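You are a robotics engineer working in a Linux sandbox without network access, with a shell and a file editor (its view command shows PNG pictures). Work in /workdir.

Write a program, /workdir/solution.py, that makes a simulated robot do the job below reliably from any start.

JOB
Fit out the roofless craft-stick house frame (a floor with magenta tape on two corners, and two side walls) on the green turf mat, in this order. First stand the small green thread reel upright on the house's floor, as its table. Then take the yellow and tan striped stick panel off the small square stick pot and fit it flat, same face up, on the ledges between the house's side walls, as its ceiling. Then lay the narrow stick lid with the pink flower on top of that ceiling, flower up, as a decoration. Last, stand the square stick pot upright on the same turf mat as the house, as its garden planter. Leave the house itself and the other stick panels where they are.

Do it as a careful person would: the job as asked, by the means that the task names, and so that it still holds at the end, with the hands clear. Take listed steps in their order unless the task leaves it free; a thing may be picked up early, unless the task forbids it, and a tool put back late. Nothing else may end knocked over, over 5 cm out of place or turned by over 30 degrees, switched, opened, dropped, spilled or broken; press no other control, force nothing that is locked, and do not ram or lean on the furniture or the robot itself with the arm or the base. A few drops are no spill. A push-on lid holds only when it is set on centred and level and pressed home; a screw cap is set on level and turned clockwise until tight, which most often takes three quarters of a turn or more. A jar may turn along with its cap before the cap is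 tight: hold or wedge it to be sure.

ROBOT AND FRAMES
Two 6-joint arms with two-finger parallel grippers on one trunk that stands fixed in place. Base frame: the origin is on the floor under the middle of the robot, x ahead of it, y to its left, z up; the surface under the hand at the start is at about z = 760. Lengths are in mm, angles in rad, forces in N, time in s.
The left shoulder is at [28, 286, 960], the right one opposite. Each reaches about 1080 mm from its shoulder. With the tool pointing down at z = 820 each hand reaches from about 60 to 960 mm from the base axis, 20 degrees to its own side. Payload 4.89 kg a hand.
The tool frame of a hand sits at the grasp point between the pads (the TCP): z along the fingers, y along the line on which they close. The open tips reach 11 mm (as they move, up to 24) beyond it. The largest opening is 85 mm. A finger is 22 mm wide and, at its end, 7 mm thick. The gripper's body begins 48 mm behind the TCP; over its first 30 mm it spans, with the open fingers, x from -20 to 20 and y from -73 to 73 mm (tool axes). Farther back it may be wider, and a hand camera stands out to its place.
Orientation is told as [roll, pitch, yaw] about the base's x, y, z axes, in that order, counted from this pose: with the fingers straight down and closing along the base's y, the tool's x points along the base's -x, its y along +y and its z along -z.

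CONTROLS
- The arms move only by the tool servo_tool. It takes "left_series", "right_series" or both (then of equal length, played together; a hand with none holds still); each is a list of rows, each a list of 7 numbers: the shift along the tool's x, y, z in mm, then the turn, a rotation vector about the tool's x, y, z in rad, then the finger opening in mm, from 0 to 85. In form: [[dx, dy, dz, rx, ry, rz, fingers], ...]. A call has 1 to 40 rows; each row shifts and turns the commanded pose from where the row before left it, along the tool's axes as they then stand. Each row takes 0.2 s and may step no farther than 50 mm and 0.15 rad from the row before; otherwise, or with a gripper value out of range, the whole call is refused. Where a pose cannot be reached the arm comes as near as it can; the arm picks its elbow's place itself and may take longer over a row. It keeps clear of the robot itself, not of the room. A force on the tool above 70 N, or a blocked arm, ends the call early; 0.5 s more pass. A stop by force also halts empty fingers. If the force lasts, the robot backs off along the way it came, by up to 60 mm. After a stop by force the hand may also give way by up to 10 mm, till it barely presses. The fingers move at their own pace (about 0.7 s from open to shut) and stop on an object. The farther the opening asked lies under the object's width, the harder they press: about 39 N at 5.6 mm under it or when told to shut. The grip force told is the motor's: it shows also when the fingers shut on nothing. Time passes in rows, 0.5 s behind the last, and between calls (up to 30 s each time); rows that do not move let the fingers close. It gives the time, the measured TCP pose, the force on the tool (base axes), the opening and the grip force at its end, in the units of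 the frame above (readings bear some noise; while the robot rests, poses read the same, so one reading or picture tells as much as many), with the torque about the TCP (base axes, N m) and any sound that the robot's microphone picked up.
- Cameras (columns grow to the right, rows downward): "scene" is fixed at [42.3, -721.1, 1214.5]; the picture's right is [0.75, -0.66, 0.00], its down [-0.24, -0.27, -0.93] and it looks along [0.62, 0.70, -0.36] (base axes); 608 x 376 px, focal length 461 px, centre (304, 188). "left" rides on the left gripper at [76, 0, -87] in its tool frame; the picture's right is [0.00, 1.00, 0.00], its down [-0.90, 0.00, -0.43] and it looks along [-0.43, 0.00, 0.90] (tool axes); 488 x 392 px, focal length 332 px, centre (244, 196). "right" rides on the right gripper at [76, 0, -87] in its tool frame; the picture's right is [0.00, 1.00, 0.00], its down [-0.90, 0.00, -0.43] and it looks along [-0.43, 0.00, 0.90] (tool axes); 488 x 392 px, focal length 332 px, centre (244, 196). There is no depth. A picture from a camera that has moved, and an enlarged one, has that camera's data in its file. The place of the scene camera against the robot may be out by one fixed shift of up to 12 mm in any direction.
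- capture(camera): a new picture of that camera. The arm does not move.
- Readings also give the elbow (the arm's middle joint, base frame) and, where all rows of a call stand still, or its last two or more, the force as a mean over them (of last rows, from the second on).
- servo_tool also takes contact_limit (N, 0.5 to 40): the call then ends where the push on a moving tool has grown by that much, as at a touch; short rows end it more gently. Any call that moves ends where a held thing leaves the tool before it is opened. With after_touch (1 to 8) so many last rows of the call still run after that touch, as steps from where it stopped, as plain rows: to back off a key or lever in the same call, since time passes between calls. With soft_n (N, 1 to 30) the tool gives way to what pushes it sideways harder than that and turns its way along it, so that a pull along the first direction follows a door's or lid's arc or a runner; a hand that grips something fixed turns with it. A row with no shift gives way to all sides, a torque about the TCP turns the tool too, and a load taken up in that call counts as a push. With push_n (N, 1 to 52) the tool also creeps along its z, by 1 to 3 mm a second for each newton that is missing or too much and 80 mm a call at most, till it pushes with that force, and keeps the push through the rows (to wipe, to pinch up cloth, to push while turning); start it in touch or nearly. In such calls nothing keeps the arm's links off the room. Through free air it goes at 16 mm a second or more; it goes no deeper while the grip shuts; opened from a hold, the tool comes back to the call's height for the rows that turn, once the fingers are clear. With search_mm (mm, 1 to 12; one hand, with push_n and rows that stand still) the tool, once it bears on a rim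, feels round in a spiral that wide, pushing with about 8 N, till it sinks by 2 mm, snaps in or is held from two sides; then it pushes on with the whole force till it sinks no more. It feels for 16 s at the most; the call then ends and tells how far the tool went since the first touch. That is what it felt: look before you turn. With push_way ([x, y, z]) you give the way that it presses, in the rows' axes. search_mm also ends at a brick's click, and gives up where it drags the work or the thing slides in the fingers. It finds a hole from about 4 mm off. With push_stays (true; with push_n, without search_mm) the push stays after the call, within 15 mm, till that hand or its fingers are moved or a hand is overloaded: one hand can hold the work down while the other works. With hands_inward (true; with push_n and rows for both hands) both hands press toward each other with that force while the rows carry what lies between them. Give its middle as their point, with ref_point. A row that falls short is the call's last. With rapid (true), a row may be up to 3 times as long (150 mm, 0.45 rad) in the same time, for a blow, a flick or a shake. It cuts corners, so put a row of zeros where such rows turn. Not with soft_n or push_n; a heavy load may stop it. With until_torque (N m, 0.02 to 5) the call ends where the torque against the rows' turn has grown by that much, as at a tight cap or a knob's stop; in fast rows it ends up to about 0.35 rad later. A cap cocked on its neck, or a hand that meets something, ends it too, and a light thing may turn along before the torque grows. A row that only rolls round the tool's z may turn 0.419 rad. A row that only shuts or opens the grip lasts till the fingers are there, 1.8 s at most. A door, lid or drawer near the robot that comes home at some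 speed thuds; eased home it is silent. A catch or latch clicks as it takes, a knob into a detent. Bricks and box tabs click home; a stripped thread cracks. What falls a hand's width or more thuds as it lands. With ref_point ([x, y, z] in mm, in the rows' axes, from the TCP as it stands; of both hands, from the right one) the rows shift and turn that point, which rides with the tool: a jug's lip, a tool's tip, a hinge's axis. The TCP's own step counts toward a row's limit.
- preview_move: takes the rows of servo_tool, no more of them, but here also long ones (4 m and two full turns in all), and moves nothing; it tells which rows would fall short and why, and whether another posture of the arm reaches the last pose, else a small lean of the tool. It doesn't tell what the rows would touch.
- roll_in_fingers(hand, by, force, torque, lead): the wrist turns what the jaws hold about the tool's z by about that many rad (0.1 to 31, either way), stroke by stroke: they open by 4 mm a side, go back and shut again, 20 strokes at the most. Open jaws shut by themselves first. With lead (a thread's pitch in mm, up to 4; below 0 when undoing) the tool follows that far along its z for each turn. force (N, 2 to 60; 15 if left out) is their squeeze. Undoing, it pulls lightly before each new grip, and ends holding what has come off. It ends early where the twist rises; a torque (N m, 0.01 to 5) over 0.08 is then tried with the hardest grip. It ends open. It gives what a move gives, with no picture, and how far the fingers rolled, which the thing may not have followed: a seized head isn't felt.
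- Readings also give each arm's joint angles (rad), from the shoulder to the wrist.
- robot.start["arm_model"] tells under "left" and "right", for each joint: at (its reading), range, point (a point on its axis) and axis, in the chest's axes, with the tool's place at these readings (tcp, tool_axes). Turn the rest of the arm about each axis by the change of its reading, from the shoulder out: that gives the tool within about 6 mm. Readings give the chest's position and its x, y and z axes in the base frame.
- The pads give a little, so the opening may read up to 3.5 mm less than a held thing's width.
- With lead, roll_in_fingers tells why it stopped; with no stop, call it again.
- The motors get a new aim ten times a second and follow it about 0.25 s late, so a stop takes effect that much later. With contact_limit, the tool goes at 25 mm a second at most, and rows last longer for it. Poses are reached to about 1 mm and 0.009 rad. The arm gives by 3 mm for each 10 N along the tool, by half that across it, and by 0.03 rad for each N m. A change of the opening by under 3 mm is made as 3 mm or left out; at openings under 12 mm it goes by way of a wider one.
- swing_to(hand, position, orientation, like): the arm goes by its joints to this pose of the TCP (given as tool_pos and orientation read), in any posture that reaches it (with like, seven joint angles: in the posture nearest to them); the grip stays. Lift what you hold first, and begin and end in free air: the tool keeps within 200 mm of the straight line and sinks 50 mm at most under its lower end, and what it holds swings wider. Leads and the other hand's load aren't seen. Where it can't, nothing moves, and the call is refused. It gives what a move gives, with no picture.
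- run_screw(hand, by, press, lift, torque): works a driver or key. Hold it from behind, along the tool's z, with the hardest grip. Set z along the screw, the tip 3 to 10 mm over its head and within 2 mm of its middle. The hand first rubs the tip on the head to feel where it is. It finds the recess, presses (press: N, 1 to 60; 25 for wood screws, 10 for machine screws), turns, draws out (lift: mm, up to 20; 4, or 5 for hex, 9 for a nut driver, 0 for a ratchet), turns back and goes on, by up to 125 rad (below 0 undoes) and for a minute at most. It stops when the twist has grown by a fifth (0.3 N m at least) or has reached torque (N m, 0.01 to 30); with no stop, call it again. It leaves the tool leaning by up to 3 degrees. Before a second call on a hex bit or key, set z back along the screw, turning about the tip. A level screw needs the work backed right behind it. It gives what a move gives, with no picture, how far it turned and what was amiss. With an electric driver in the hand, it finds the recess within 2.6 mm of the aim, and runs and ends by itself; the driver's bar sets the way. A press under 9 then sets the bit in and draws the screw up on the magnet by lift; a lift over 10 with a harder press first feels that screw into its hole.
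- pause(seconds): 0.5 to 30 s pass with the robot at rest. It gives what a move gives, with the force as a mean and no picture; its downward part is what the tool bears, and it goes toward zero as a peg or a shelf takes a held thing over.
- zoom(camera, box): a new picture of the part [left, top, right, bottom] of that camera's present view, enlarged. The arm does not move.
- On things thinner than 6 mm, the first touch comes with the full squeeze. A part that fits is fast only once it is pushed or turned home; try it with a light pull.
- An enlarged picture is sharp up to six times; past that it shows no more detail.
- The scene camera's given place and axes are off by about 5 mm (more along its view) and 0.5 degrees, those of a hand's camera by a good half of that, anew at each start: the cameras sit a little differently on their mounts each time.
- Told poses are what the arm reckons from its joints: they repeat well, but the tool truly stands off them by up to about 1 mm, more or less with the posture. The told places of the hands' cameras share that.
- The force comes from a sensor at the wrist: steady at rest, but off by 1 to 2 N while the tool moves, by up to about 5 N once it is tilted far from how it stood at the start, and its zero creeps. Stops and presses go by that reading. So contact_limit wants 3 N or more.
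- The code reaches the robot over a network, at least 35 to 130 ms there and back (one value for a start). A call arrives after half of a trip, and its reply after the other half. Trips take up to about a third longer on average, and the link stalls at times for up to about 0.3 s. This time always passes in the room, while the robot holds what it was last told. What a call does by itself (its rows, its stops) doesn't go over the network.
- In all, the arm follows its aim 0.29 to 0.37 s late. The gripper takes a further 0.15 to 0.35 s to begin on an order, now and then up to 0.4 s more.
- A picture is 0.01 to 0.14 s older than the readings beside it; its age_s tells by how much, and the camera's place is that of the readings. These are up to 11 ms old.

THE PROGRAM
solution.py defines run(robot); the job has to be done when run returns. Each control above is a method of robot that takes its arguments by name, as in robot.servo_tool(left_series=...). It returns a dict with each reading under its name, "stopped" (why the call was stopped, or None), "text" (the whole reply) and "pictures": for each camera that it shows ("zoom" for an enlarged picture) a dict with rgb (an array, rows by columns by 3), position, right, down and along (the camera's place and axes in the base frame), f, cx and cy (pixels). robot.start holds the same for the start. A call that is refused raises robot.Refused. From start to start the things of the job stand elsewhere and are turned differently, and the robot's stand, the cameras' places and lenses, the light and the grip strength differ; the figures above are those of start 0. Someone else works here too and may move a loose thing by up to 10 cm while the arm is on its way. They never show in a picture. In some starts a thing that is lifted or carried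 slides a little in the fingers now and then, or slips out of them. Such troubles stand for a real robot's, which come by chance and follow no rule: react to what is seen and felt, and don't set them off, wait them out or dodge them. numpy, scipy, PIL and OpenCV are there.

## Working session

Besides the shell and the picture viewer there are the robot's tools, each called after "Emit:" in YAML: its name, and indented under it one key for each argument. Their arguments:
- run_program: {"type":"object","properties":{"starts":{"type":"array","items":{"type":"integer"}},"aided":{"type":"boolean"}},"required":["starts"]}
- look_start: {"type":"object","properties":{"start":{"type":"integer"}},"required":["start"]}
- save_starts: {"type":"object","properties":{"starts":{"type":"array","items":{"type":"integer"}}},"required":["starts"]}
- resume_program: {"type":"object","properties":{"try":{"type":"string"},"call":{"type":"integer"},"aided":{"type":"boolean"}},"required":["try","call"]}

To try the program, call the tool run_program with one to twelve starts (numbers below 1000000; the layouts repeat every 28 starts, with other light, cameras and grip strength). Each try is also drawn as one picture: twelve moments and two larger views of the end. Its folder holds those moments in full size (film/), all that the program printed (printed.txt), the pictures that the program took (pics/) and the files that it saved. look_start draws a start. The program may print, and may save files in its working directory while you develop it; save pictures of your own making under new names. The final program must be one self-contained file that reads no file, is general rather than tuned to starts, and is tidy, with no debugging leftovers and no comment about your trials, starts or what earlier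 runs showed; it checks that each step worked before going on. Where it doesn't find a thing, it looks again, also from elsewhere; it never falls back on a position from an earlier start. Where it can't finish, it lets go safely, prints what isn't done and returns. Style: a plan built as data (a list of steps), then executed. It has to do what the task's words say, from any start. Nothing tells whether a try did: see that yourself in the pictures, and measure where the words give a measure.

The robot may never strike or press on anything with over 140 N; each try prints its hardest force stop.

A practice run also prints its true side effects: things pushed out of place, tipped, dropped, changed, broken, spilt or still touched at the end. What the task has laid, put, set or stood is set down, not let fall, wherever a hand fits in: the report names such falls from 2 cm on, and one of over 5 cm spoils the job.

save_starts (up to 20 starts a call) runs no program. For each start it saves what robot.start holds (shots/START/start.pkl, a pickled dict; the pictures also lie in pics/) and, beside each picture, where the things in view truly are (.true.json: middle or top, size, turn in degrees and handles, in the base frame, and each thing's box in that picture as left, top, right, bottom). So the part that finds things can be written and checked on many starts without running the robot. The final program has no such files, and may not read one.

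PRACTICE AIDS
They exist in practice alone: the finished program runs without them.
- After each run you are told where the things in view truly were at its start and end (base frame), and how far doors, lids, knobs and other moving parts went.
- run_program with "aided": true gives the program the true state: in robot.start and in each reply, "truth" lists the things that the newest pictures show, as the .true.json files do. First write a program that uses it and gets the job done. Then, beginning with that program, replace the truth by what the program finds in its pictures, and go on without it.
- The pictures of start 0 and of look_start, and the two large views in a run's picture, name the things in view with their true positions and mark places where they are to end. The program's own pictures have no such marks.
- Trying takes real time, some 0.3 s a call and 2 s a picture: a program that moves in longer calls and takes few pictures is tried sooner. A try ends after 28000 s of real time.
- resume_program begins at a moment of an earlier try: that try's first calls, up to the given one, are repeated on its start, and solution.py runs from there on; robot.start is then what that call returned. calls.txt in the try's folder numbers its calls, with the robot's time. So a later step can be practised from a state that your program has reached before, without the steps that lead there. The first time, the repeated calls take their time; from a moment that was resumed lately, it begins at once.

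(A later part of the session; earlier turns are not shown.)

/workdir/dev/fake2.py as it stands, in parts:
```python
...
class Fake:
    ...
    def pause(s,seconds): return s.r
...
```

Emit:
run_program:
  starts: [0,1,6,12,16,20,22,23,25,26,27,28]
  aided: true

```text
start 0: the program ran to its end; ended at 201 s after 114 calls; force stops 0; side effects: none; picture: runs/023_start0/film.png
truly, at the start (base frame, mm): green thread reel middle [475.0, -159.0, 770.0], turned 108.0 degrees; house frame floor top [845.0, -12.0, 857.0], turned -86.0 degrees; striped stick panel middle [552.0, 130.0, 807.0], turned -90.0 degrees; house frame ledges top [845.0, -12.0, 928.0], turned -86.0 degrees; flower lid middle [361.0, -237.0, 773.0], turned 131.0 degrees; top of the striped panel top [552.0, 130.0, 809.0], turned -90.0 degrees; square stick pot middle [551.0, 130.0, 783.0], turned -90.0 degrees; green turf mat middle [828.0, -37.0, 833.0], turned -90.0 degrees; roof panel middle [922.0, -241.0, 895.0], turned -109.0 degrees; white tape liner middle [735.0, -343.0, 832.0], its own corners [[741.0, -319.0, 831.0], [699.0, -392.0, 829.0], [718.0, -377.0, 831.0], [777.0, -305.0, 837.0]], 100% lying open; white tape liner middle [787.0, -268.0, 838.0], its own corners [[787.0, -234.0, 837.0], [770.0, -296.0, 836.0], [792.0, -279.0, 838.0], [793.0, -232.0, 838.0]], 100% lying open; white tape liner middle [771.0, -309.0, 834.0], its own corners [[741.0, -272.0, 834.0], [791.0, -351.0, 830.0], [801.0, -346.0, 833.0], [764.0, -284.0, 839.0]], 100% lying open; craft stick middle [805.0, -252.0, 840.0], turned -168.0 degrees; craft stick middle [802.0, -241.0, 838.0], turned -81.0 degrees; craft stick middle [795.0, -291.0, 831.0], turned -40.0 degrees; craft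 stick middle [818.0, -263.0, 838.0], turned -137.0 degrees
truly, at the end (base frame, mm): green thread reel middle [823.0, -13.0, 867.0], turned 163.0 degrees; house frame floor top [845.0, -12.0, 857.0], turned -86.0 degrees; striped stick panel middle [845.0, -12.0, 930.0], turned -85.0 degrees; house frame ledges top [845.0, -12.0, 928.0], turned -86.0 degrees; flower lid middle [845.0, -14.0, 945.0], turned 11.0 degrees; top of the striped panel top [845.0, -12.0, 932.0], turned -85.0 degrees; square stick pot middle [739.0, 69.0, 860.0], turned -92.0 degrees; green turf mat middle [828.0, -37.0, 833.0], turned -90.0 degrees; roof panel middle [922.0, -241.0, 895.0], turned -109.0 degrees; purple tape piece middle [469.0, -701.0, 764.0], turned -95.0 degrees; wood chip middle [610.0, -670.0, 761.0], turned -70.0 degrees; wood chip middle [575.0, -705.0, 761.0], turned -140.0 degrees; purple tape piece middle [471.0, -727.0, 764.0], turned -86.0 degrees; tape board middle [500.0, -740.0, 761.0], turned -90.0 degrees; round jute trivet middle [712.0, -542.0, 763.0], turned -90.0 degrees; purple tape piece middle [468.0, -753.0, 764.0], turned -92.0 degrees
truly, parts that move: bead box lid turns from 0 (shut) to 150 (open) degrees: -0 at the start, -0 to -0 on the way, -0 at the end
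All four things are in their places.

start 1: the program ran to its end; ended at 276 s after 152 calls; force stops 0; side effects: none; picture: runs/023_start1/film.png
truly, at the start (base frame, mm): green thread reel middle [594.0, 3.0, 770.0], turned -73.0 degrees; house frame floor top [895.0, 38.0, 857.0], turned -86.0 degrees; striped stick panel middle [602.0, 180.0, 807.0], turned -90.0 degrees; house frame ledges top [895.0, 38.0, 928.0], turned -86.0 degrees; flower lid middle [481.0, -343.0, 773.0], turned 27.0 degrees; top of the striped panel top [602.0, 180.0, 809.0], turned -90.0 degrees; square stick pot middle [601.0, 180.0, 783.0], turned -90.0 degrees; green turf mat middle [878.0, 13.0, 833.0], turned -90.0 degrees; roof panel middle [972.0, -191.0, 895.0], turned -109.0 degrees; braided stick pot middle [854.0, 393.0, 887.0], turned -90.0 degrees; pen stand with a star middle [759.0, 342.0, 802.0], turned -114.0 degrees; pink-lined stick pot middle [915.0, 373.0, 883.0], turned -90.0 degrees; olive lattice basket middle [890.0, 345.0, 857.0], turned -122.0 degrees; maroon bottle cap middle [600.0, -80.0, 766.0], turned -90.0 degrees; pink tin middle [842.0, 540.0, 830.0], turned -90.0 degrees; small brown stand middle [894.0, 337.0, 797.0], turned -122.0 degrees
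truly, at the end (base frame, mm): green thread reel middle [872.0, 36.0, 867.0], turned -47.0 degrees; house frame floor top [895.0, 38.0, 857.0], turned -86.0 degrees; striped stick panel middle [893.0, 37.0, 930.0], turned -85.0 degrees; house frame ledges top [895.0, 38.0, 928.0], turned -86.0 degrees; flower lid middle [893.0, 34.0, 945.0], turned 10.0 degrees; top of the striped panel top [893.0, 37.0, 932.0], turned -85.0 degrees; square stick pot middle [787.0, 126.0, 860.0], turned -93.0 degrees; green turf mat middle [878.0, 13.0, 833.0], turned -90.0 degrees; roof panel middle [972.0, -191.0, 895.0], turned -109.0 degrees; purple tape piece middle [519.0, -651.0, 764.0], turned -95.0 degrees; purple tape piece middle [521.0, -677.0, 764.0], turned -86.0 degrees; tape board middle [550.0, -690.0, 761.0], turned -90.0 degrees; purple tape piece middle [518.0, -703.0, 764.0], turned -92.0 degrees; wood chip middle [660.0, -620.0, 761.0], turned -70.0 degrees; purple tape piece middle [520.0, -729.0, 764.0], turned -83.0 degrees; round jute trivet middle [762.0, -492.0, 763.0], turned -90.0 degrees
truly, parts that move: bead box lid turns from 0 (shut) to 150 (open) degrees: -0 at the start, -0 to -0 on the way, -0 at the end
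Could not stand the reel on the house's floor: the left hand did not get where it was sent (stopped in row 6 (left hand): the held thing left the tool
All four things are in their places.

start 6: the program ran to its end; ended at 249 s after 138 calls; force stops 0; side effects: none; picture: runs/023_start6/film.png
truly, at the start (base frame, mm): green thread reel middle [345.0, 65.0, 770.0], turned -166.0 degrees; house frame floor top [845.0, 38.0, 857.0], turned -86.0 degrees; striped stick panel middle [552.0, 180.0, 807.0], turned -90.0 degrees; house frame ledges top [845.0, 38.0, 928.0], turned -86.0 degrees; flower lid middle [463.0, -10.0, 773.0], turned -44.0 degrees; top of the striped panel top [552.0, 180.0, 809.0], turned -90.0 degrees; square stick pot middle [551.0, 180.0, 783.0], turned -90.0 degrees; green turf mat middle [828.0, 13.0, 833.0], turned -90.0 degrees; roof panel middle [922.0, -191.0, 895.0], turned -109.0 degrees; maroon bottle cap middle [550.0, -80.0, 766.0], turned -90.0 degrees; white tape liner middle [787.0, -218.0, 838.0], its own corners [[787.0, -184.0, 837.0], [770.0, -246.0, 836.0], [792.0, -229.0, 838.0], [793.0, -182.0, 838.0]], 100% lying open; craft stick middle [810.0, -114.0, 841.0], turned -132.0 degrees; wood chip middle [800.0, -60.0, 838.0], turned -15.0 degrees; white tape liner middle [735.0, -293.0, 832.0], its own corners [[741.0, -269.0, 831.0], [699.0, -342.0, 829.0], [718.0, -327.0, 831.0], [777.0, -255.0, 837.0]], 100% lying open; wide tape roll middle [835.0, -103.0, 865.0], turned -90.0 degrees; craft stick middle [802.0, -191.0, 838.0], turned -81.0 degrees
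truly, at the end (base frame, mm): green thread reel middle [822.0, 35.0, 867.0], turned -71.0 degrees; house frame floor top [845.0, 38.0, 857.0], turned -86.0 degrees; striped stick panel middle [845.0, 37.0, 930.0], turned -85.0 degrees; flower lid middle [847.0, 34.0, 945.0], turned 11.0 degrees; square stick pot middle [741.0, 128.0, 860.0], turned -174.0 degrees; green turf mat middle [828.0, 13.0, 833.0], turned -90.0 degrees; roof panel middle [922.0, -191.0, 895.0], turned -109.0 degrees; purple tape piece middle [469.0, -651.0, 764.0], turned -95.0 degrees; purple tape piece middle [471.0, -677.0, 764.0], turned -86.0 degrees; wood chip middle [610.0, -620.0, 761.0], turned -70.0 degrees; wood chip middle [575.0, -655.0, 761.0], turned -140.0 degrees; tape board middle [500.0, -690.0, 761.0], turned -90.0 degrees; purple tape piece middle [468.0, -703.0, 764.0], turned -92.0 degrees; purple tape piece middle [470.0, -729.0, 764.0], turned -83.0 degrees; round jute trivet middle [712.0, -492.0, 763.0], turned -90.0 degrees; braided stick pot middle [804.0, 393.0, 887.0], turned -90.0 degrees
truly, parts that move: bead box lid turns from 0 (shut) to 150 (open) degrees: -0 at the start, -0 to -0 on the way, -0 at the end
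Could not lay the lid on the ceiling: the right hand did not get where it was sent (stopped in row 5 (right hand): the held thing left the tool; the c
All four things are in their places.

start 12: the program ran to its end; ended at 301 s after 156 calls; force stops 0; side effects: none; picture: runs/023_start12/film.png
truly, at the start (base frame, mm): green thread reel middle [662.0, -185.0, 770.0], turned -58.0 degrees; house frame floor top [945.0, -12.0, 857.0], turned -86.0 degrees; striped stick panel middle [652.0, 130.0, 807.0], turned -90.0 degrees; house frame ledges top [945.0, -12.0, 928.0], turned -86.0 degrees; flower lid middle [582.0, -328.0, 773.0], turned 48.0 degrees; top of the striped panel top [652.0, 130.0, 809.0], turned -90.0 degrees; square stick pot middle [651.0, 130.0, 783.0], turned -90.0 degrees; green turf mat middle [928.0, -37.0, 833.0], turned -90.0 degrees; roof panel middle [1022.0, -241.0, 895.0], turned -109.0 degrees; pen stand with a star middle [809.0, 292.0, 802.0], turned -114.0 degrees; braided stick pot middle [904.0, 343.0, 887.0], turned -90.0 degrees; olive lattice basket middle [940.0, 295.0, 857.0], turned -122.0 degrees; pink-lined stick pot middle [965.0, 323.0, 883.0], turned -90.0 degrees; skewer panel middle [947.0, 107.0, 840.0], turned -83.0 degrees; maroon bottle cap middle [650.0, -130.0, 766.0], turned -90.0 degrees; wood chip middle [810.0, -70.0, 838.0], turned -115.0 degrees
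truly, at the end (base frame, mm): green thread reel middle [923.0, -13.0, 867.0], turned -46.0 degrees; house frame floor top [945.0, -12.0, 857.0], turned -86.0 degrees; striped stick panel middle [944.0, -13.0, 930.0], turned -85.0 degrees; house frame ledges top [945.0, -12.0, 928.0], turned -86.0 degrees; flower lid middle [944.0, -15.0, 945.0], turned 11.0 degrees; top of the striped panel top [944.0, -13.0, 932.0], turned -85.0 degrees; square stick pot middle [835.0, 75.0, 860.0], turned -93.0 degrees; green turf mat middle [928.0, -37.0, 833.0], turned -90.0 degrees; roof panel middle [1022.0, -241.0, 895.0], turned -109.0 degrees; purple tape piece middle [569.0, -701.0, 764.0], turned -95.0 degrees; purple tape piece middle [571.0, -727.0, 764.0], turned -86.0 degrees; purple tape piece middle [568.0, -753.0, 764.0], turned -92.0 degrees; tape board middle [600.0, -740.0, 761.0], turned -90.0 degrees; purple tape piece middle [570.0, -779.0, 764.0], turned -83.0 degrees; wood chip middle [710.0, -670.0, 761.0], turned -70.0 degrees; round jute trivet middle [812.0, -542.0, 763.0], turned -90.0 degrees
truly, parts that move: bead box lid turns from 0 (shut) to 150 (open) degrees: -0 at the start, -0 to -0 on the way, -0 at the end
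Could not stand the reel on the house's floor: the right hand did not get where it was sent (stopped in row 7 (right hand): the held thing left the to
Could not lay the lid on the ceiling: the right hand did not get where it was sent (stopped in row 6 (right hand): the held thing left the tool; the c
All four things are in their places.

start 16: the program ran to its end; ended at 256 s after 142 calls; force stops 0; side effects: none; picture: runs/023_start16/film.png
truly, at the start (base frame, mm): green thread reel middle [494.0, 170.0, 770.0], turned -147.0 degrees; house frame floor top [895.0, 38.0, 857.0], turned -86.0 degrees; striped stick panel middle [602.0, 180.0, 807.0], turned -90.0 degrees; house frame ledges top [895.0, 38.0, 928.0], turned -86.0 degrees; flower lid middle [603.0, -365.0, 773.0], turned 87.0 degrees; top of the striped panel top [602.0, 180.0, 809.0], turned -90.0 degrees; square stick pot middle [601.0, 180.0, 783.0], turned -90.0 degrees; green turf mat middle [878.0, 13.0, 833.0], turned -90.0 degrees; roof panel middle [972.0, -191.0, 895.0], turned -109.0 degrees; maroon bottle cap middle [600.0, -80.0, 766.0], turned -90.0 degrees; white tape liner middle [785.0, -293.0, 832.0], its own corners [[791.0, -269.0, 831.0], [749.0, -342.0, 829.0], [768.0, -327.0, 831.0], [827.0, -255.0, 837.0]], 100% lying open; white tape liner middle [837.0, -218.0, 838.0], its own corners [[837.0, -184.0, 837.0], [820.0, -246.0, 836.0], [842.0, -229.0, 838.0], [843.0, -182.0, 838.0]], 100% lying open; white tape liner middle [821.0, -259.0, 834.0], its own corners [[791.0, -222.0, 834.0], [841.0, -301.0, 830.0], [851.0, -296.0, 833.0], [815.0, -234.0, 839.0]], 100% lying open; craft stick middle [860.0, -114.0, 841.0], turned -132.0 degrees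; craft stick middle [852.0, -191.0, 838.0], turned -81.0 degrees; craft stick middle [855.0, -202.0, 840.0], turned -168.0 degrees
truly, at the end (base frame, mm): green thread reel middle [872.0, 36.0, 867.0], turned -121.0 degrees; house frame floor top [895.0, 38.0, 857.0], turned -86.0 degrees; striped stick panel middle [893.0, 38.0, 930.0], turned -85.0 degrees; house frame ledges top [895.0, 38.0, 928.0], turned -86.0 degrees; flower lid middle [894.0, 37.0, 945.0], turned 11.0 degrees; top of the striped panel top [893.0, 38.0, 932.0], turned -85.0 degrees; square stick pot middle [790.0, 126.0, 860.0], turned -93.0 degrees; green turf mat middle [878.0, 13.0, 833.0], turned -90.0 degrees; roof panel middle [972.0, -191.0, 895.0], turned -109.0 degrees; purple tape piece middle [519.0, -651.0, 764.0], turned -95.0 degrees; purple tape piece middle [521.0, -677.0, 764.0], turned -86.0 degrees; tape board middle [550.0, -690.0, 761.0], turned -90.0 degrees; purple tape piece middle [518.0, -703.0, 764.0], turned -92.0 degrees; wood chip middle [660.0, -620.0, 761.0], turned -70.0 degrees; purple tape piece middle [520.0, -729.0, 764.0], turned -83.0 degrees; round jute trivet middle [762.0, -492.0, 763.0], turned -90.0 degrees
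truly, parts that move: bead box lid turns from 0 (shut) to 150 (open) degrees: -0 at the start, -0 to -0 on the way, -0 at the end
Could not stand the reel on the house's floor: the reel is no longer where it was seen
Could not lay the lid on the ceiling: the right hand did not get where it was sent (stopped in row 13 (right hand): the held thing left the tool; the 
All four things are in their places.

start 20: the program ran to its end; ended at 211 s after 124 calls; force stops 0; side effects: none; picture: runs/023_start20/film.png
truly, at the start (base frame, mm): green thread reel middle [499.0, -70.0, 770.0], turned 71.0 degrees; house frame floor top [895.0, 38.0, 857.0], turned -86.0 degrees; striped stick panel middle [602.0, 180.0, 807.0], turned -90.0 degrees; house frame ledges top [895.0, 38.0, 928.0], turned -86.0 degrees; flower lid middle [595.0, -340.0, 773.0], turned 124.0 degrees; top of the striped panel top [602.0, 180.0, 809.0], turned -90.0 degrees; square stick pot middle [601.0, 180.0, 783.0], turned -90.0 degrees; green turf mat middle [878.0, 13.0, 833.0], turned -90.0 degrees; roof panel middle [972.0, -191.0, 895.0], turned -109.0 degrees; pen stand with a star middle [759.0, 342.0, 802.0], turned -114.0 degrees; braided stick pot middle [854.0, 393.0, 887.0], turned -90.0 degrees; olive lattice basket middle [890.0, 345.0, 857.0], turned -122.0 degrees; pink-lined stick pot middle [915.0, 373.0, 883.0], turned -90.0 degrees; small brown stand middle [894.0, 337.0, 797.0], turned -122.0 degrees; maroon bottle cap middle [600.0, -80.0, 766.0], turned -90.0 degrees; pink tin middle [842.0, 540.0, 830.0], turned -90.0 degrees
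truly, at the end (base frame, mm): green thread reel middle [873.0, 37.0, 867.0], turned 138.0 degrees; house frame floor top [895.0, 38.0, 857.0], turned -86.0 degrees; striped stick panel middle [895.0, 38.0, 930.0], turned -85.0 degrees; house frame ledges top [895.0, 38.0, 928.0], turned -86.0 degrees; flower lid middle [895.0, 35.0, 945.0], turned 11.0 degrees; top of the striped panel top [895.0, 38.0, 932.0], turned -85.0 degrees; square stick pot middle [792.0, 125.0, 860.0], turned -93.0 degrees; green turf mat middle [878.0, 13.0, 833.0], turned -90.0 degrees; roof panel middle [972.0, -191.0, 895.0], turned -109.0 degrees; purple tape piece middle [519.0, -651.0, 764.0], turned -95.0 degrees; purple tape piece middle [521.0, -677.0, 764.0], turned -86.0 degrees; tape board middle [550.0, -690.0, 761.0], turned -90.0 degrees; purple tape piece middle [518.0, -703.0, 764.0], turned -92.0 degrees; wood chip middle [660.0, -620.0, 761.0], turned -70.0 degrees; purple tape piece middle [520.0, -729.0, 764.0], turned -83.0 degrees; round jute trivet middle [762.0, -492.0, 763.0], turned -90.0 degrees
truly, parts that move: bead box lid turns from 0 (shut) to 150 (open) degrees: -0 at the start, -0 to -0 on the way, -0 at the end
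Could not stand the pot on the turf mat: the fingers did not close on the pot as they should
All four things are in their places.

start 22: the program ran to its end; ended at 217 s after 124 calls; force stops 0; side effects: none; picture: runs/023_start22/film.png
truly, at the start (base frame, mm): green thread reel middle [491.0, 132.0, 770.0], turned -33.0 degrees; house frame floor top [895.0, 38.0, 857.0], turned -86.0 degrees; striped stick panel middle [602.0, 180.0, 807.0], turned -90.0 degrees; house frame ledges top [895.0, 38.0, 928.0], turned -86.0 degrees; flower lid middle [498.0, -125.0, 773.0], turned 97.0 degrees; top of the striped panel top [602.0, 180.0, 809.0], turned -90.0 degrees; square stick pot middle [601.0, 180.0, 783.0], turned -90.0 degrees; green turf mat middle [878.0, 13.0, 833.0], turned -90.0 degrees; roof panel middle [972.0, -191.0, 895.0], turned -109.0 degrees; braided stick pot middle [854.0, 393.0, 887.0], turned -90.0 degrees; pen stand with a star middle [759.0, 342.0, 802.0], turned -114.0 degrees; olive lattice basket middle [890.0, 345.0, 857.0], turned -122.0 degrees; pink-lined stick pot middle [915.0, 373.0, 883.0], turned -90.0 degrees; skewer panel middle [897.0, 157.0, 840.0], turned -83.0 degrees; stick stand with bows middle [935.0, 312.0, 896.0], turned -90.0 degrees; small brown stand middle [894.0, 337.0, 797.0], turned -122.0 degrees
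truly, at the end (base frame, mm): green thread reel middle [873.0, 35.0, 867.0], turned -9.0 degrees; house frame floor top [895.0, 38.0, 857.0], turned -86.0 degrees; striped stick panel middle [897.0, 39.0, 930.0], turned -86.0 degrees; house frame ledges top [895.0, 38.0, 928.0], turned -86.0 degrees; flower lid middle [898.0, 38.0, 945.0], turned 11.0 degrees; top of the striped panel top [897.0, 39.0, 932.0], turned -86.0 degrees; square stick pot middle [792.0, 128.0, 860.0], turned -93.0 degrees; green turf mat middle [878.0, 13.0, 833.0], turned -90.0 degrees; roof panel middle [972.0, -191.0, 895.0], turned -109.0 degrees; purple tape piece middle [519.0, -651.0, 764.0], turned -95.0 degrees; purple tape piece middle [521.0, -677.0, 764.0], turned -86.0 degrees; tape board middle [550.0, -690.0, 761.0], turned -90.0 degrees; purple tape piece middle [518.0, -703.0, 764.0], turned -92.0 degrees; wood chip middle [660.0, -620.0, 761.0], turned -70.0 degrees; purple tape piece middle [520.0, -729.0, 764.0], turned -83.0 degrees; round jute trivet middle [762.0, -492.0, 763.0], turned -90.0 degrees
truly, parts that move: bead box lid turns from 0 (shut) to 150 (open) degrees: -0 at the start, -0 to -0 on the way, -0 at the end
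Could not stand the pot on the turf mat: the fingers did not close on the pot as they should
All four things are in their places.

start 23: the program ran to its end; ended at 209 s after 111 calls; force stops 0; side effects: none; picture: runs/023_start23/film.png
truly, at the start (base frame, mm): green thread reel middle [634.0, -46.0, 770.0], turned -105.0 degrees; house frame floor top [945.0, -12.0, 857.0], turned -86.0 degrees; striped stick panel middle [652.0, 130.0, 807.0], turned -90.0 degrees; house frame ledges top [945.0, -12.0, 928.0], turned -86.0 degrees; flower lid middle [511.0, -134.0, 773.0], turned 135.0 degrees; top of the striped panel top [652.0, 130.0, 809.0], turned -90.0 degrees; square stick pot middle [651.0, 130.0, 783.0], turned -90.0 degrees; green turf mat middle [928.0, -37.0, 833.0], turned -90.0 degrees; roof panel middle [1022.0, -241.0, 895.0], turned -109.0 degrees; white tape liner middle [835.0, -343.0, 832.0], its own corners [[841.0, -319.0, 831.0], [799.0, -392.0, 829.0], [818.0, -377.0, 831.0], [877.0, -305.0, 837.0]], 100% lying open; white tape liner middle [871.0, -309.0, 834.0], its own corners [[841.0, -272.0, 834.0], [891.0, -351.0, 830.0], [901.0, -346.0, 833.0], [864.0, -284.0, 839.0]], 100% lying open; wood chip middle [810.0, -70.0, 838.0], turned -115.0 degrees; white tape liner middle [887.0, -268.0, 838.0], its own corners [[887.0, -234.0, 837.0], [870.0, -296.0, 836.0], [892.0, -279.0, 838.0], [893.0, -232.0, 838.0]], 100% lying open; maroon bottle cap middle [650.0, -130.0, 766.0], turned -90.0 degrees; craft stick middle [902.0, -241.0, 838.0], turned -81.0 degrees; craft stick middle [905.0, -252.0, 840.0], turned -168.0 degrees
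truly, at the end (base frame, mm): green thread reel middle [923.0, -13.0, 867.0], turned -100.0 degrees; house frame floor top [945.0, -12.0, 857.0], turned -86.0 degrees; striped stick panel middle [945.0, -13.0, 930.0], turned -85.0 degrees; house frame ledges top [945.0, -12.0, 928.0], turned -86.0 degrees; flower lid middle [945.0, -15.0, 945.0], turned 10.0 degrees; top of the striped panel top [945.0, -13.0, 932.0], turned -85.0 degrees; square stick pot middle [839.0, 68.0, 860.0], turned -92.0 degrees; green turf mat middle [928.0, -37.0, 833.0], turned -90.0 degrees; roof panel middle [1022.0, -241.0, 895.0], turned -109.0 degrees; purple tape piece middle [569.0, -701.0, 764.0], turned -95.0 degrees; purple tape piece middle [571.0, -727.0, 764.0], turned -86.0 degrees; purple tape piece middle [568.0, -753.0, 764.0], turned -92.0 degrees; tape board middle [600.0, -740.0, 761.0], turned -90.0 degrees; purple tape piece middle [570.0, -779.0, 764.0], turned -83.0 degrees; wood chip middle [710.0, -670.0, 761.0], turned -70.0 degrees; round jute trivet middle [812.0, -542.0, 763.0], turned -90.0 degrees
truly, parts that move: bead box lid turns from 0 (shut) to 150 (open) degrees: -0 at the start, -0 to -0 on the way, -0 at the end
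All four things are in their places.

start 25: the program ran to its end; ended at 266 s after 143 calls; force stops 0; side effects: none; picture: runs/023_start25/film.png
truly, at the start (base frame, mm): green thread reel middle [415.0, 120.0, 770.0], turned -34.0 degrees; house frame floor top [845.0, 88.0, 857.0], turned -86.0 degrees; striped stick panel middle [552.0, 230.0, 807.0], turned -90.0 degrees; house frame ledges top [845.0, 88.0, 928.0], turned -86.0 degrees; flower lid middle [398.0, -41.0, 773.0], turned 63.0 degrees; top of the striped panel top [552.0, 230.0, 809.0], turned -90.0 degrees; square stick pot middle [551.0, 230.0, 783.0], turned -90.0 degrees; green turf mat middle [828.0, 63.0, 833.0], turned -90.0 degrees; roof panel middle [922.0, -141.0, 895.0], turned -109.0 degrees; braided stick pot middle [804.0, 443.0, 887.0], turned -90.0 degrees; white tape liner middle [735.0, -243.0, 832.0], its own corners [[741.0, -219.0, 831.0], [699.0, -292.0, 829.0], [718.0, -277.0, 831.0], [777.0, -205.0, 837.0]], 100% lying open; pen stand with a star middle [709.0, 392.0, 802.0], turned -114.0 degrees; maroon bottle cap middle [550.0, -30.0, 766.0], turned -90.0 degrees; white tape liner middle [771.0, -209.0, 834.0], its own corners [[741.0, -172.0, 834.0], [791.0, -251.0, 830.0], [801.0, -246.0, 833.0], [765.0, -184.0, 839.0]], 100% lying open; white tape liner middle [787.0, -168.0, 838.0], its own corners [[787.0, -134.0, 837.0], [770.0, -196.0, 836.0], [792.0, -179.0, 838.0], [793.0, -132.0, 838.0]], 100% lying open; craft stick middle [802.0, -141.0, 838.0], turned -81.0 degrees
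truly, at the end (base frame, mm): green thread reel middle [821.0, 87.0, 867.0], turned 50.0 degrees; house frame floor top [845.0, 88.0, 857.0], turned -86.0 degrees; striped stick panel middle [846.0, 88.0, 930.0], turned -85.0 degrees; house frame ledges top [845.0, 88.0, 928.0], turned -86.0 degrees; flower lid middle [846.0, 85.0, 945.0], turned 12.0 degrees; top of the striped panel top [846.0, 88.0, 932.0], turned -85.0 degrees; square stick pot middle [741.0, 176.0, 860.0], turned -93.0 degrees; green turf mat middle [828.0, 63.0, 833.0], turned -90.0 degrees; roof panel middle [922.0, -141.0, 895.0], turned -109.0 degrees; purple tape piece middle [469.0, -601.0, 764.0], turned -95.0 degrees; purple tape piece middle [471.0, -627.0, 764.0], turned -86.0 degrees; tape board middle [500.0, -640.0, 761.0], turned -90.0 degrees; wood chip middle [575.0, -605.0, 761.0], turned -140.0 degrees; purple tape piece middle [468.0, -653.0, 764.0], turned -92.0 degrees; wood chip middle [610.0, -570.0, 761.0], turned -70.0 degrees; purple tape piece middle [470.0, -679.0, 764.0], turned -83.0 degrees
truly, parts that move: bead box lid turns from 0 (shut) to 150 (open) degrees: -0 at the start, -0 to -0 on the way, -0 at the end
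Could not stand the reel on the house's floor: the reel is no longer where it was seen
Could not lay the lid on the ceiling: the right hand did not get where it was sent (stopped in row 9 (right hand): the held thing left the tool; the c
All four things are in their places.

start 26: the program ran to its end; ended at 199 s after 109 calls; force stops 0; side effects: none; picture: runs/023_start26/film.png
truly, at the start (base frame, mm): green thread reel middle [548.0, 12.0, 770.0], turned 161.0 degrees; house frame floor top [895.0, 38.0, 857.0], turned -86.0 degrees; striped stick panel middle [602.0, 180.0, 807.0], turned -90.0 degrees; house frame ledges top [895.0, 38.0, 928.0], turned -86.0 degrees; flower lid middle [485.0, -376.0, 773.0], turned -122.0 degrees; top of the striped panel top [602.0, 180.0, 809.0], turned -90.0 degrees; square stick pot middle [601.0, 180.0, 783.0], turned -90.0 degrees; green turf mat middle [878.0, 13.0, 833.0], turned -90.0 degrees; roof panel middle [972.0, -191.0, 895.0], turned -109.0 degrees; white tape liner middle [785.0, -293.0, 832.0], its own corners [[791.0, -269.0, 831.0], [749.0, -342.0, 829.0], [768.0, -327.0, 831.0], [827.0, -255.0, 837.0]], 100% lying open; white tape liner middle [821.0, -259.0, 834.0], its own corners [[791.0, -222.0, 834.0], [841.0, -301.0, 830.0], [851.0, -296.0, 833.0], [815.0, -234.0, 839.0]], 100% lying open; bead box lid middle [856.0, -331.0, 857.0], turned to -0.0 degrees (shut 0.0, open 150.0); white tape liner middle [837.0, -218.0, 838.0], its own corners [[837.0, -184.0, 837.0], [820.0, -246.0, 836.0], [842.0, -229.0, 838.0], [843.0, -182.0, 838.0]], 100% lying open; white tape liner middle [838.0, -294.0, 831.0], its own corners [[834.0, -286.0, 831.0], [816.0, -312.0, 831.0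], [865.0, -292.0, 832.0], [866.0, -282.0, 830.0]], 100% lying open; craft stick middle [845.0, -241.0, 831.0], turned -40.0 degrees; white tape liner middle [852.0, -268.0, 830.0], its own corners [[846.0, -266.0, 830.0], [850.0, -273.0, 830.0], [857.0, -271.0, 830.0], [856.0, -263.0, 830.0]], 100% lying open
truly, at the end (base frame, mm): green thread reel middle [874.0, 36.0, 867.0], turned -174.0 degrees; house frame floor top [895.0, 38.0, 857.0], turned -86.0 degrees; striped stick panel middle [895.0, 38.0, 930.0], turned -86.0 degrees; house frame ledges top [895.0, 38.0, 928.0], turned -86.0 degrees; flower lid middle [895.0, 36.0, 945.0], turned 11.0 degrees; top of the striped panel top [895.0, 38.0, 932.0], turned -86.0 degrees; square stick pot middle [793.0, 127.0, 860.0], turned -92.0 degrees; green turf mat middle [878.0, 13.0, 833.0], turned -90.0 degrees; roof panel middle [972.0, -191.0, 895.0], turned -109.0 degrees; purple tape piece middle [519.0, -651.0, 764.0], turned -95.0 degrees; purple tape piece middle [521.0, -677.0, 764.0], turned -86.0 degrees; tape board middle [550.0, -690.0, 761.0], turned -90.0 degrees; purple tape piece middle [518.0, -703.0, 764.0], turned -92.0 degrees; wood chip middle [625.0, -655.0, 761.0], turned -140.0 degrees; wood chip middle [660.0, -620.0, 761.0], turned -70.0 degrees; purple tape piece middle [520.0, -729.0, 764.0], turned -83.0 degrees
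truly, parts that move: bead box lid turns from 0 (shut) to 150 (open) degrees: -0 at the start, -0 to -0 on the way, -0 at the end
All four things are in their places.

start 27: the program ran to its end; ended at 302 s after 184 calls; force stops 0; side effects: none; picture: runs/023_start27/film.png
truly, at the start (base frame, mm): green thread reel middle [431.0, 25.0, 770.0], turned 13.0 degrees; house frame floor top [895.0, 38.0, 857.0], turned -86.0 degrees; striped stick panel middle [602.0, 180.0, 807.0], turned -90.0 degrees; house frame ledges top [895.0, 38.0, 928.0], turned -86.0 degrees; flower lid middle [564.0, -404.0, 773.0], turned 144.0 degrees; top of the striped panel top [602.0, 180.0, 809.0], turned -90.0 degrees; square stick pot middle [601.0, 180.0, 783.0], turned -90.0 degrees; green turf mat middle [878.0, 13.0, 833.0], turned -90.0 degrees; roof panel middle [972.0, -191.0, 895.0], turned -109.0 degrees; braided stick pot middle [854.0, 393.0, 887.0], turned -90.0 degrees; pen stand with a star middle [759.0, 342.0, 802.0], turned -114.0 degrees; maroon bottle cap middle [600.0, -80.0, 766.0], turned -90.0 degrees; olive lattice basket middle [890.0, 345.0, 857.0], turned -122.0 degrees; pink-lined stick pot middle [915.0, 373.0, 883.0], turned -90.0 degrees; wood chip middle [760.0, -20.0, 838.0], turned -115.0 degrees; skewer panel middle [897.0, 157.0, 840.0], turned -83.0 degrees
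truly, at the end (base frame, mm): green thread reel middle [872.0, 38.0, 867.0], turned 109.0 degrees; house frame floor top [895.0, 38.0, 857.0], turned -86.0 degrees; striped stick panel middle [895.0, 38.0, 930.0], turned -85.0 degrees; house frame ledges top [895.0, 38.0, 928.0], turned -86.0 degrees; flower lid middle [896.0, 34.0, 945.0], turned 11.0 degrees; top of the striped panel top [895.0, 38.0, 932.0], turned -85.0 degrees; square stick pot middle [789.0, 126.0, 860.0], turned -93.0 degrees; green turf mat middle [878.0, 13.0, 833.0], turned -90.0 degrees; roof panel middle [972.0, -191.0, 895.0], turned -109.0 degrees; purple tape piece middle [519.0, -651.0, 764.0], turned -95.0 degrees; purple tape piece middle [521.0, -677.0, 764.0], turned -86.0 degrees; tape board middle [550.0, -690.0, 761.0], turned -90.0 degrees; purple tape piece middle [518.0, -703.0, 764.0], turned -92.0 degrees; wood chip middle [660.0, -620.0, 761.0], turned -70.0 degrees; purple tape piece middle [520.0, -729.0, 764.0], turned -83.0 degrees; round jute trivet middle [762.0, -492.0, 763.0], turned -90.0 degrees
truly, parts that move: bead box lid turns from 0 (shut) to 150 (open) degrees: -0 at the start, -0 to -0 on the way, -0 at the end
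Could not lay the lid on the ceiling: the right hand did not get where it was sent (stopped in row 14 (right hand): the held thing left the tool; the 
Could not stand the pot on the turf mat: the fingers did not close on the pot as they should
Could not stand the pot on the turf mat: the fingers did not close on the pot as they should
Could not stand the pot on the turf mat: the fingers did not close on the pot as they should
All four things are in their places.

start 28: the program ran to its end; ended at 193 s after 108 calls; force stops 0; side effects: none; picture: runs/023_start28/film.png
truly, at the start (base frame, mm): green thread reel middle [475.0, -159.0, 770.0], turned 108.0 degrees; house frame floor top [845.0, -12.0, 857.0], turned -86.0 degrees; striped stick panel middle [552.0, 130.0, 807.0], turned -90.0 degrees; house frame ledges top [845.0, -12.0, 928.0], turned -86.0 degrees; flower lid middle [361.0, -237.0, 773.0], turned 131.0 degrees; top of the striped panel top [552.0, 130.0, 809.0], turned -90.0 degrees; square stick pot middle [551.0, 130.0, 783.0], turned -90.0 degrees; green turf mat middle [828.0, -37.0, 833.0], turned -90.0 degrees; roof panel middle [922.0, -241.0, 895.0], turned -109.0 degrees; maroon bottle cap middle [550.0, -130.0, 766.0], turned -90.0 degrees; white tape liner middle [735.0, -343.0, 832.0], its own corners [[741.0, -319.0, 831.0], [699.0, -392.0, 829.0], [718.0, -377.0, 831.0], [777.0, -305.0, 837.0]], 100% lying open; white tape liner middle [771.0, -309.0, 834.0], its own corners [[741.0, -272.0, 834.0], [791.0, -351.0, 830.0], [801.0, -346.0, 833.0], [764.0, -284.0, 839.0]], 100% lying open; white tape liner middle [787.0, -268.0, 838.0], its own corners [[787.0, -234.0, 837.0], [770.0, -296.0, 836.0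], [792.0, -279.0, 838.0], [793.0, -232.0, 838.0]], 100% lying open; craft stick middle [802.0, -241.0, 838.0], turned -81.0 degrees; craft stick middle [805.0, -252.0, 840.0], turned -168.0 degrees; craft stick middle [795.0, -291.0, 831.0], turned -40.0 degrees
truly, at the end (base frame, mm): green thread reel middle [822.0, -13.0, 867.0], turned 168.0 degrees; house frame floor top [845.0, -12.0, 857.0], turned -86.0 degrees; striped stick panel middle [844.0, -12.0, 930.0], turned -85.0 degrees; house frame ledges top [845.0, -12.0, 928.0], turned -86.0 degrees; flower lid middle [844.0, -14.0, 945.0], turned 11.0 degrees; top of the striped panel top [844.0, -12.0, 932.0], turned -85.0 degrees; square stick pot middle [737.0, 75.0, 860.0], turned -93.0 degrees; green turf mat middle [828.0, -37.0, 833.0], turned -90.0 degrees; roof panel middle [922.0, -241.0, 895.0], turned -109.0 degrees; purple tape piece middle [469.0, -701.0, 764.0], turned -95.0 degrees; wood chip middle [610.0, -670.0, 761.0], turned -70.0 degrees; wood chip middle [575.0, -705.0, 761.0], turned -140.0 degrees; purple tape piece middle [471.0, -727.0, 764.0], turned -86.0 degrees; tape board middle [500.0, -740.0, 761.0], turned -90.0 degrees; round jute trivet middle [712.0, -542.0, 763.0], turned -90.0 degrees; purple tape piece middle [468.0, -753.0, 764.0], turned -92.0 degrees
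truly, parts that move: bead box lid turns from 0 (shut) to 150 (open) degrees: -0 at the start, -0 to -0 on the way, -0 at the end
All four things are in their places.
```

```bash
cd /workdir && for n in 20 22 27; do echo == $n; grep -E "pot" runs/023_start$n/log.txt | grep -v "wait" | cut -c1-170 | awk '!s[substr($0,1,18)]++' | head -40;  grep -E "choose|grasp" runs/023_start$n/log.txt | tail -6 | cut -c1-120; done
```

```text
== 20
[ 87 156.5] v23 pot [0.8] [600.4 182.6 760. ] 2 err [ 0.5 -0.5  0. ] 2.2 tilt 0
[ 92 163.0] v25 pot [0.94, 0.94] [600.5 182.9 760. ] 0 err [ 0.6 -0.2  0. ] 0.4 tilt 0
[ 94 164.9] v26 pot [0.94, 0.94] [600.4 183.1 760. ] 0 err [0.5 0.  0. ] -0.4 tilt 0
[ 96 166.9] v27 pot [0.92, 0.92] [600.5 183.2 760. ] 0 err [0.6 0.1 0. ] 0.3 tilt 0
Could not stand the pot on the turf mat: the fingers did not close on the pot as they should
[103 178.9] v28 pot [0.81] [600.5 184.8 760. ] 1 err [ 0.6 -0.3  0. ] 1.4 tilt 0
[108 183.6] v30 pot [0.94, 0.94] [600.8 185.2 760. ] 0 err [0.9 0.1 0. ] -0.0 tilt 0
[110 185.6] v31 pot [0.9, 0.9] [600.6 185.1 760. ] -1 err [0.7 0.  0. ] -1.0 tilt 0
[112 187.5] v32 pot [0.93, 0.93] [600.7 185.6 760. ] 0 err [0.8 0.5 0. ] -0.1 tilt 0
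[114 191.4] carry pot [594.8 184.2 823. ] w 66.0 g 38.4 in tool [-0.1 -3.8 17. ] tilt 0
[115 194.3] carry pot [595.6 184.2 906.5] w 66.0 g 38.5 in tool [ 0.8 -3.7 17.2] tilt 0
[116 196.8] carry pot [765.7 126.8 906.5] w 66.0 g 38.5 in tool [ 1.  -3.2 17.2] tilt 0
[117 197.8] carry pot [786.5 128.4 897.9] w 66.0 g 38.6 in tool [ 1.  -3.9 17.7] tilt 1
[123 207.8] v33 pot [0.8, 0.8] [790.4 128.7 837.9] -2 err [-0.7  0.6  0.9] 0.9 tilt 0
[ 45  75.9] grasp 1.9 [534.6 179.  828.9]
[ 61 101.0] choose right 117 [0] crowd 3.1 goal [895.   37.6 932.9] house err [-0.  -0.4  0.9] 0.3 tilt None
[ 70 112.2] grasp 40.8 [ 606.  -370.6  784.2]
[ 89 158.6] choose left 9 [0] crowd 26.7 goal [791.  129.3 837.9] house err [-0.  -0.4  0.9] 0.3 tilt None
[105 181.0] choose left 8 [0] crowd 26.9 goal [791.  129.3 837.9] house err [-0.  -0.4  0.9] 0.3 tilt None
[113 190.0] grasp 66.0 [595.5 184.3 799.5]
== 22
[ 87 160.7] v23 pot [0.81, 0.24] [600.5 184.3 760. ] 1 err [0.6 1.2 0. ] 1.5 tilt 0
[ 92 165.9] v25 pot [0.95, 0.95] [600.1 183.4 760. ] 1 err [0.2 0.3 0. ] 0.5 tilt 0
[ 94 167.9] v26 pot [0.96, 0.96] [600.6 183.5 760. ] 0 err [0.7 0.4 0. ] 0.1 tilt 0
[ 96 169.8] v27 pot [0.94, 0.94] [600.6 183.4 760. ] 0 err [0.7 0.3 0. ] 0.5 tilt 0
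Could not stand the pot on the turf mat: the fingers did not close on the pot as they should
[103 182.8] v28 pot [0.83] [600.6 187.4 760. ] 0 err [0.7 1.2 0. ] 1.4 tilt 0
[108 187.7] v30 pot [0.94, 0.94] [600.4 186.5 760. ] 0 err [0.5 0.4 0. ] 1.2 tilt 0
[110 189.7] v31 pot [0.96, 0.96] [600.7 186.  760. ] -1 err [ 0.8 -0.1  0. ] 0.3 tilt 0
[112 191.7] v32 pot [0.94, 0.94] [601. 186. 760.] 0 err [ 1.  -0.1  0. ] 0.8 tilt 0
[114 196.0] carry pot [596.1 185.7 823.7] w 65.9 g 34.3 in tool [ 1.1 -3.2 16.3] tilt 0
[115 198.9] carry pot [596.2 185.4 907.1] w 65.9 g 34.3 in tool [ 1.4 -3.9 16.6] tilt 0
[116 201.6] carry pot [767.5 129.4 906.9] w 65.9 g 34.4 in tool [ 1.5 -3.8 16.4] tilt 0
[117 202.8] carry pot [787.7 131.9 897.2] w 65.9 g 34.7 in tool [ 1.8 -3.2 16.6] tilt 0
[123 213.2] v33 pot [0.79, 0.79] [790.6 132.2 838.5] -2 err [-0.4  1.1  1.5] 1.1 tilt 0
[ 45  76.9] grasp 1.9 [536.3 178.7 828.7]
[ 61 103.6] choose right 90 [0] crowd 2.4 goal [896.   39.7 933.5] house err [1.  1.7 1.5] 0.1 tilt None
[ 70 115.8] grasp 40.8 [ 495.9 -157.   785.4]
[ 89 163.1] choose left 8 [0] crowd 26.6 goal [790.3 131.5 838.5] house err [1.  1.7 1.5] 0.1 tilt None
[105 185.0] choose left 7 [0] crowd 26.9 goal [792.3 131.7 838.5] house err [1.  1.7 1.5] 0.1 tilt None
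[113 194.5] grasp 65.9 [596.2 185.7 798.9]
== 27
[115 202.7] v30 pot [0.78] [598.2 182.3 760. ] 3 err [-1.7 -0.8  0. ] 2.7 tilt 0
[120 207.9] v32 pot [0.9, 0.9] [599.5 183.3 760. ] 0 err [-0.4  0.2  0. ] 0.3 tilt 0
[122 209.9] v33 pot [0.86, 0.86] [599.7 183.  760. ] -1 err [-0.2 -0.1  0. ] -1.0 tilt 0
[124 211.9] v34 pot [0.86, 0.86] [599.7 183.2 760. ] -1 err [-0.2  0.1  0. ] -0.6 tilt 0
Could not stand the pot on the turf mat: the fingers did not close on the pot as they should
[131 224.4] v35 pot [0.8] [598.  184.3 760. ] 1 err [-2.  -0.8  0. ] 2.3 tilt 0
[136 229.4] v37 pot [0.9, 0.9] [599.7 185.4 760. ] -1 err [-0.3  0.3  0. ] 0.2 tilt 0
[138 231.4] v38 pot [0.86, 0.86] [599.8 184.8 760. ] -2 err [-0.2 -0.3  0. ] -0.6 tilt 0
[140 233.4] v39 pot [0.9, 0.92] [600. 186. 760.] 0 err [0.  0.9 0. ] 0.7 tilt 0
[147 246.3] v40 pot [0.8] [599.9 186.7 760. ] 0 err [-0.1 -1.4  0. ] 2.0 tilt 0
[152 251.4] v42 pot [0.91, 0.91] [600.3 188.1 760. ] -1 err [ 0.3 -0.   0. ] 0.7 tilt 0
[154 253.4] v43 pot [0.86, 0.86] [600.1 187.7 760. ] -3 err [ 0.1 -0.5  0. ] -0.6 tilt 0
[156 255.4] v44 pot [0.88, 0.88] [600.5 187.7 760. ] -2 err [ 0.5 -0.5  0. ] -0.1 tilt 0
[163 268.0] v45 pot [0.83] [599.  189.4 760. ] 0 err [-1.  -0.8  0. ] 1.7 tilt 0
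[168 273.1] v47 pot [0.91, 0.91] [600.1 190.2 760. ] -2 err [0.1 0.  0. ] -0.1 tilt 0
[170 275.2] v48 pot [0.86, 0.86] [600.3 190.1 760. ] -3 err [ 0.3 -0.1  0. ] -1.1 tilt 0
[172 277.2] v49 pot [0.89, 0.89] [600.8 190.3 760. ] -2 err [0.8 0.2 0. ] -0.4 tilt 0
[174 281.8] carry pot [596.2 190.2 823.4] w 65.9 g 38.0 in tool [-0.  -3.6 16.4] tilt 0
[175 284.7] carry pot [595.8 190.2 907.2] w 65.9 g 37.4 in tool [ 0.8 -3.6 16.9] tilt 0
[176 287.3] carry pot [764.1 128.3 907.3] w 65.9 g 37.6 in tool [ 1.3 -3.7 16.9] tilt 0
[177 288.4] carry pot [784.4 129.7 897.3] w 65.9 g 37.5 in tool [ 0.3 -4.1 16.2] tilt 0
[183 298.7] v50 pot [0.8, 0.8] [787.  129.4 838.5] -3 err [-1.1  0.2  1.5] 0.4 tilt 0
[ 98 159.9] grasp 41.0 [ 580.4 -198.4  784.5]
[117 204.9] choose left 10 [0] crowd 26.4 goal [788.9 130.2 838.5] house err [-0.3  0.5  1.5] 0.2 tilt None
[133 226.6] choose left 8 [0] crowd 26.6 goal [788.9 130.2 838.5] house err [-0.3  0.5  1.5] 0.2 tilt None
[149 248.6] choose left 7 [0] crowd 26.9 goal [789.  128.2 838.5] house err [-0.3  0.5  1.5] 0.2 tilt None
[165 270.3] choose left 7 [0] crowd 26.9 goal [788.9 130.2 838.5] house err [-0.3  0.5  1.5] 0.2 tilt None
[173 280.2] grasp 65.9 [596.6 190.1 799. ]
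```

```bash
cd /workdir && grep -h -B1 -A2 "left the tool; the commanded pose is now the measured one \[" runs/023_start*/log.txt | grep -v Could | cut -c1-260 | sed 's/the held thing left the tool; the commanded pose is now the measured one//'; tail -32 runs/023_start20/calls.txt | cut -c1-200
```

```text
[ 27  41.1] carry reel [639.   16.2 907.7] w 32.0 g 33.0 in tool [-3.9 -0.4 20.1] tilt 0
[ 28  42.9] STOP servo_tool stopped in row 6 (left hand):  [723.8, 24.0, 903.2] [-1.2, 1.8, -3.7] 0.0 ['heard: thud']
[ 29  44.5] wait ('reel', [711.0, 22.0, 770.0], -65.0, 0) ('lid', [481.0, -343.0, 773.0], 27.0, 0) ('panel', [602.0, 180.0, 807.0], -90.0, 2) ('pot', [601.0, 180.0, 783.0], -90.0, 0)
--
[ 26  46.0] carry reel [ 633.1 -201.1  801. ] w 31.8 g 26.8 in tool [-4.   0.4 18.6] tilt 0
[ 27  48.3] STOP servo_tool stopped in row 7 (right hand):  [633.4, -201.2, 850.4] [-2.0, 0.8, -0.8] 0.0 []
[ 28  49.9] wait ('reel', [642.0, -191.0, 770.0], -44.0, 0) ('lid', [582.0, -328.0, 773.0], 48.0, 0) ('panel', [652.0, 130.0, 807.0], -90.0, 2) ('pot', [651.0, 130.0, 783.0], -90.0, 0)
--
[100 186.2] carry lid [ 554.  -347.4  808.2] w 40.9 g 26.6 in tool [27.7  4.2 22.9] tilt 0
[101 187.8] STOP servo_tool stopped in row 6 (right hand):  [554.5, -347.7, 843.0] [-0.5, 0.8, 0.2] 26.2 []
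[102 189.4] wait ('reel', [923.0, -13.0, 867.0], -46.0, 0) ('lid', [581.0, -324.0, 773.0], 46.0, 0) ('panel', [944.0, -13.0, 930.0], -85.0, 0) ('pot', [651.0, 130.0, 783.0], -90.0, 0)
--
[ 88 148.9] carry lid [ 594.5 -395.3  850.8] w 40.8 g 22.5 in tool [27.1  3.7 19.5] tilt 0
[ 89 152.1] STOP servo_tool stopped in row 13 (right hand):  [600.7, -265.8, 850.9] [-0.5, -0.1, -0.7] 0.0 []
[ 90 153.6] wait ('reel', [872.0, 36.0, 867.0], -121.0, 0) ('lid', [592.0, -291.0, 773.0], 169.0, 0) ('panel', [893.0, 38.0, 930.0], -85.0, 0) ('pot', [601.0, 180.0, 783.0], -90.0, 0)
--
[ 69 110.5] lower True [ 606.  -370.1  782.6] [0.3, 0.6, 0.1]
[ 70 112.2] STOP servo_tool stopped in row 4 (right hand):  [606.0, -370.6, 784.2] [0.0, 1.4, 0.7] 40.8 []
[ 70 112.2] grasp 40.8 [ 606.  -370.6  784.2]
[ 71 113.7] carry lid [ 606.4 -370.6  809.6] w 40.8 g 35.4 in tool [28.4  3.9 19.5] tilt 0
--
[ 89 156.5] carry lid [377.6 -66.  847.6] w 40.9 g 26.1 in tool [28.   3.5 19.5] tilt 0
[ 90 159.2] STOP servo_tool stopped in row 9 (right hand):  [416.8, -38.2, 847.9] [-0.1, -0.3, -0.1] 0.0 []
[ 91 161.0] wait ('reel', [821.0, 87.0, 867.0], 50.0, 0) ('lid', [397.0, -26.0, 773.0], 116.0, 0) ('panel', [846.0, 88.0, 930.0], -85.0, 0) ('pot', [551.0, 230.0, 783.0], -90.0, 0)
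--
[ 72 123.1] carry lid [ 584.4 -427.6  847.9] w 41.0 g 36.5 in tool [27.7  3.2 18.8] tilt 0
[ 73 126.6] STOP servo_tool stopped in row 14 (right hand):  [597.9, -234.2, 847.1] [0.3, 0.1, 0.0] 0.0 []
[ 74 128.2] wait ('reel', [872.0, 38.0, 867.0], 109.0, 0) ('lid', [577.0, -288.0, 773.0], -129.0, 0) ('panel', [895.0, 38.0, 930.0], -85.0, 0) ('pot', [601.0, 180.0, 783.0], -90.0, 0)
--
[ 72 125.8] carry lid [444.2  16.6 808. ] w 40.8 g 33.0 in tool [28.4  4.2 20. ] tilt 0
[ 73 127.3] STOP servo_tool stopped in row 5 (right hand):  [444.7, 16.9, 836.6] [-0.3, 0.1, -0.5] 4.1 []
[ 74 128.9] wait ('reel', [822.0, 35.0, 867.0], -71.0, 0) ('lid', [456.0, -7.0, 773.0], -38.0, 0) ('panel', [845.0, 37.0, 930.0], -85.0, 0) ('pot', [551.0, 180.0, 783.0], -90.0, 0)
93 164.9 s servo_tool
94 164.9 s capture
95 166.9 s servo_tool
96 166.9 s capture
97 169.2 s servo_tool
98 170.6 s servo_tool
99 172.5 s servo_tool
100 173.7 s servo_tool
101 176.4 s servo_tool
102 178.9 s servo_tool
103 178.9 s capture
104 181.0 s servo_tool
105 181.1 s capture
106 182.8 s servo_tool
107 183.6 s servo_tool
108 183.7 s capture
109 185.6 s servo_tool
110 185.6 s capture
111 187.5 s servo_tool
112 187.6 s capture
113 190.0 s servo_tool
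114 191.4 s servo_tool
115 194.3 s servo_tool
116 196.8 s servo_tool
117 197.8 s servo_tool
118 201.6 s servo_tool
119 203.2 s servo_tool
120 204.9 s servo_tool
121 206.5 s servo_tool
122 207.8 s servo_tool
123 207.9 s zoom
124 211.3 s servo_tool
```

```bash
cd /workdir && cat > solution.py <<'E'
def run(robot):
    s=robot.start
    print(s['text'][:900])
    for k in range(4):
        r=robot.pause(seconds=0.5); print(r['left_width'],r['left_grasp_force'],r['left_force'],[(t['centre'],t['yaw'],t['tilt']) for t in r['truth'] if t['name']=='square stick pot'])
E
```

```text
(no output)
```

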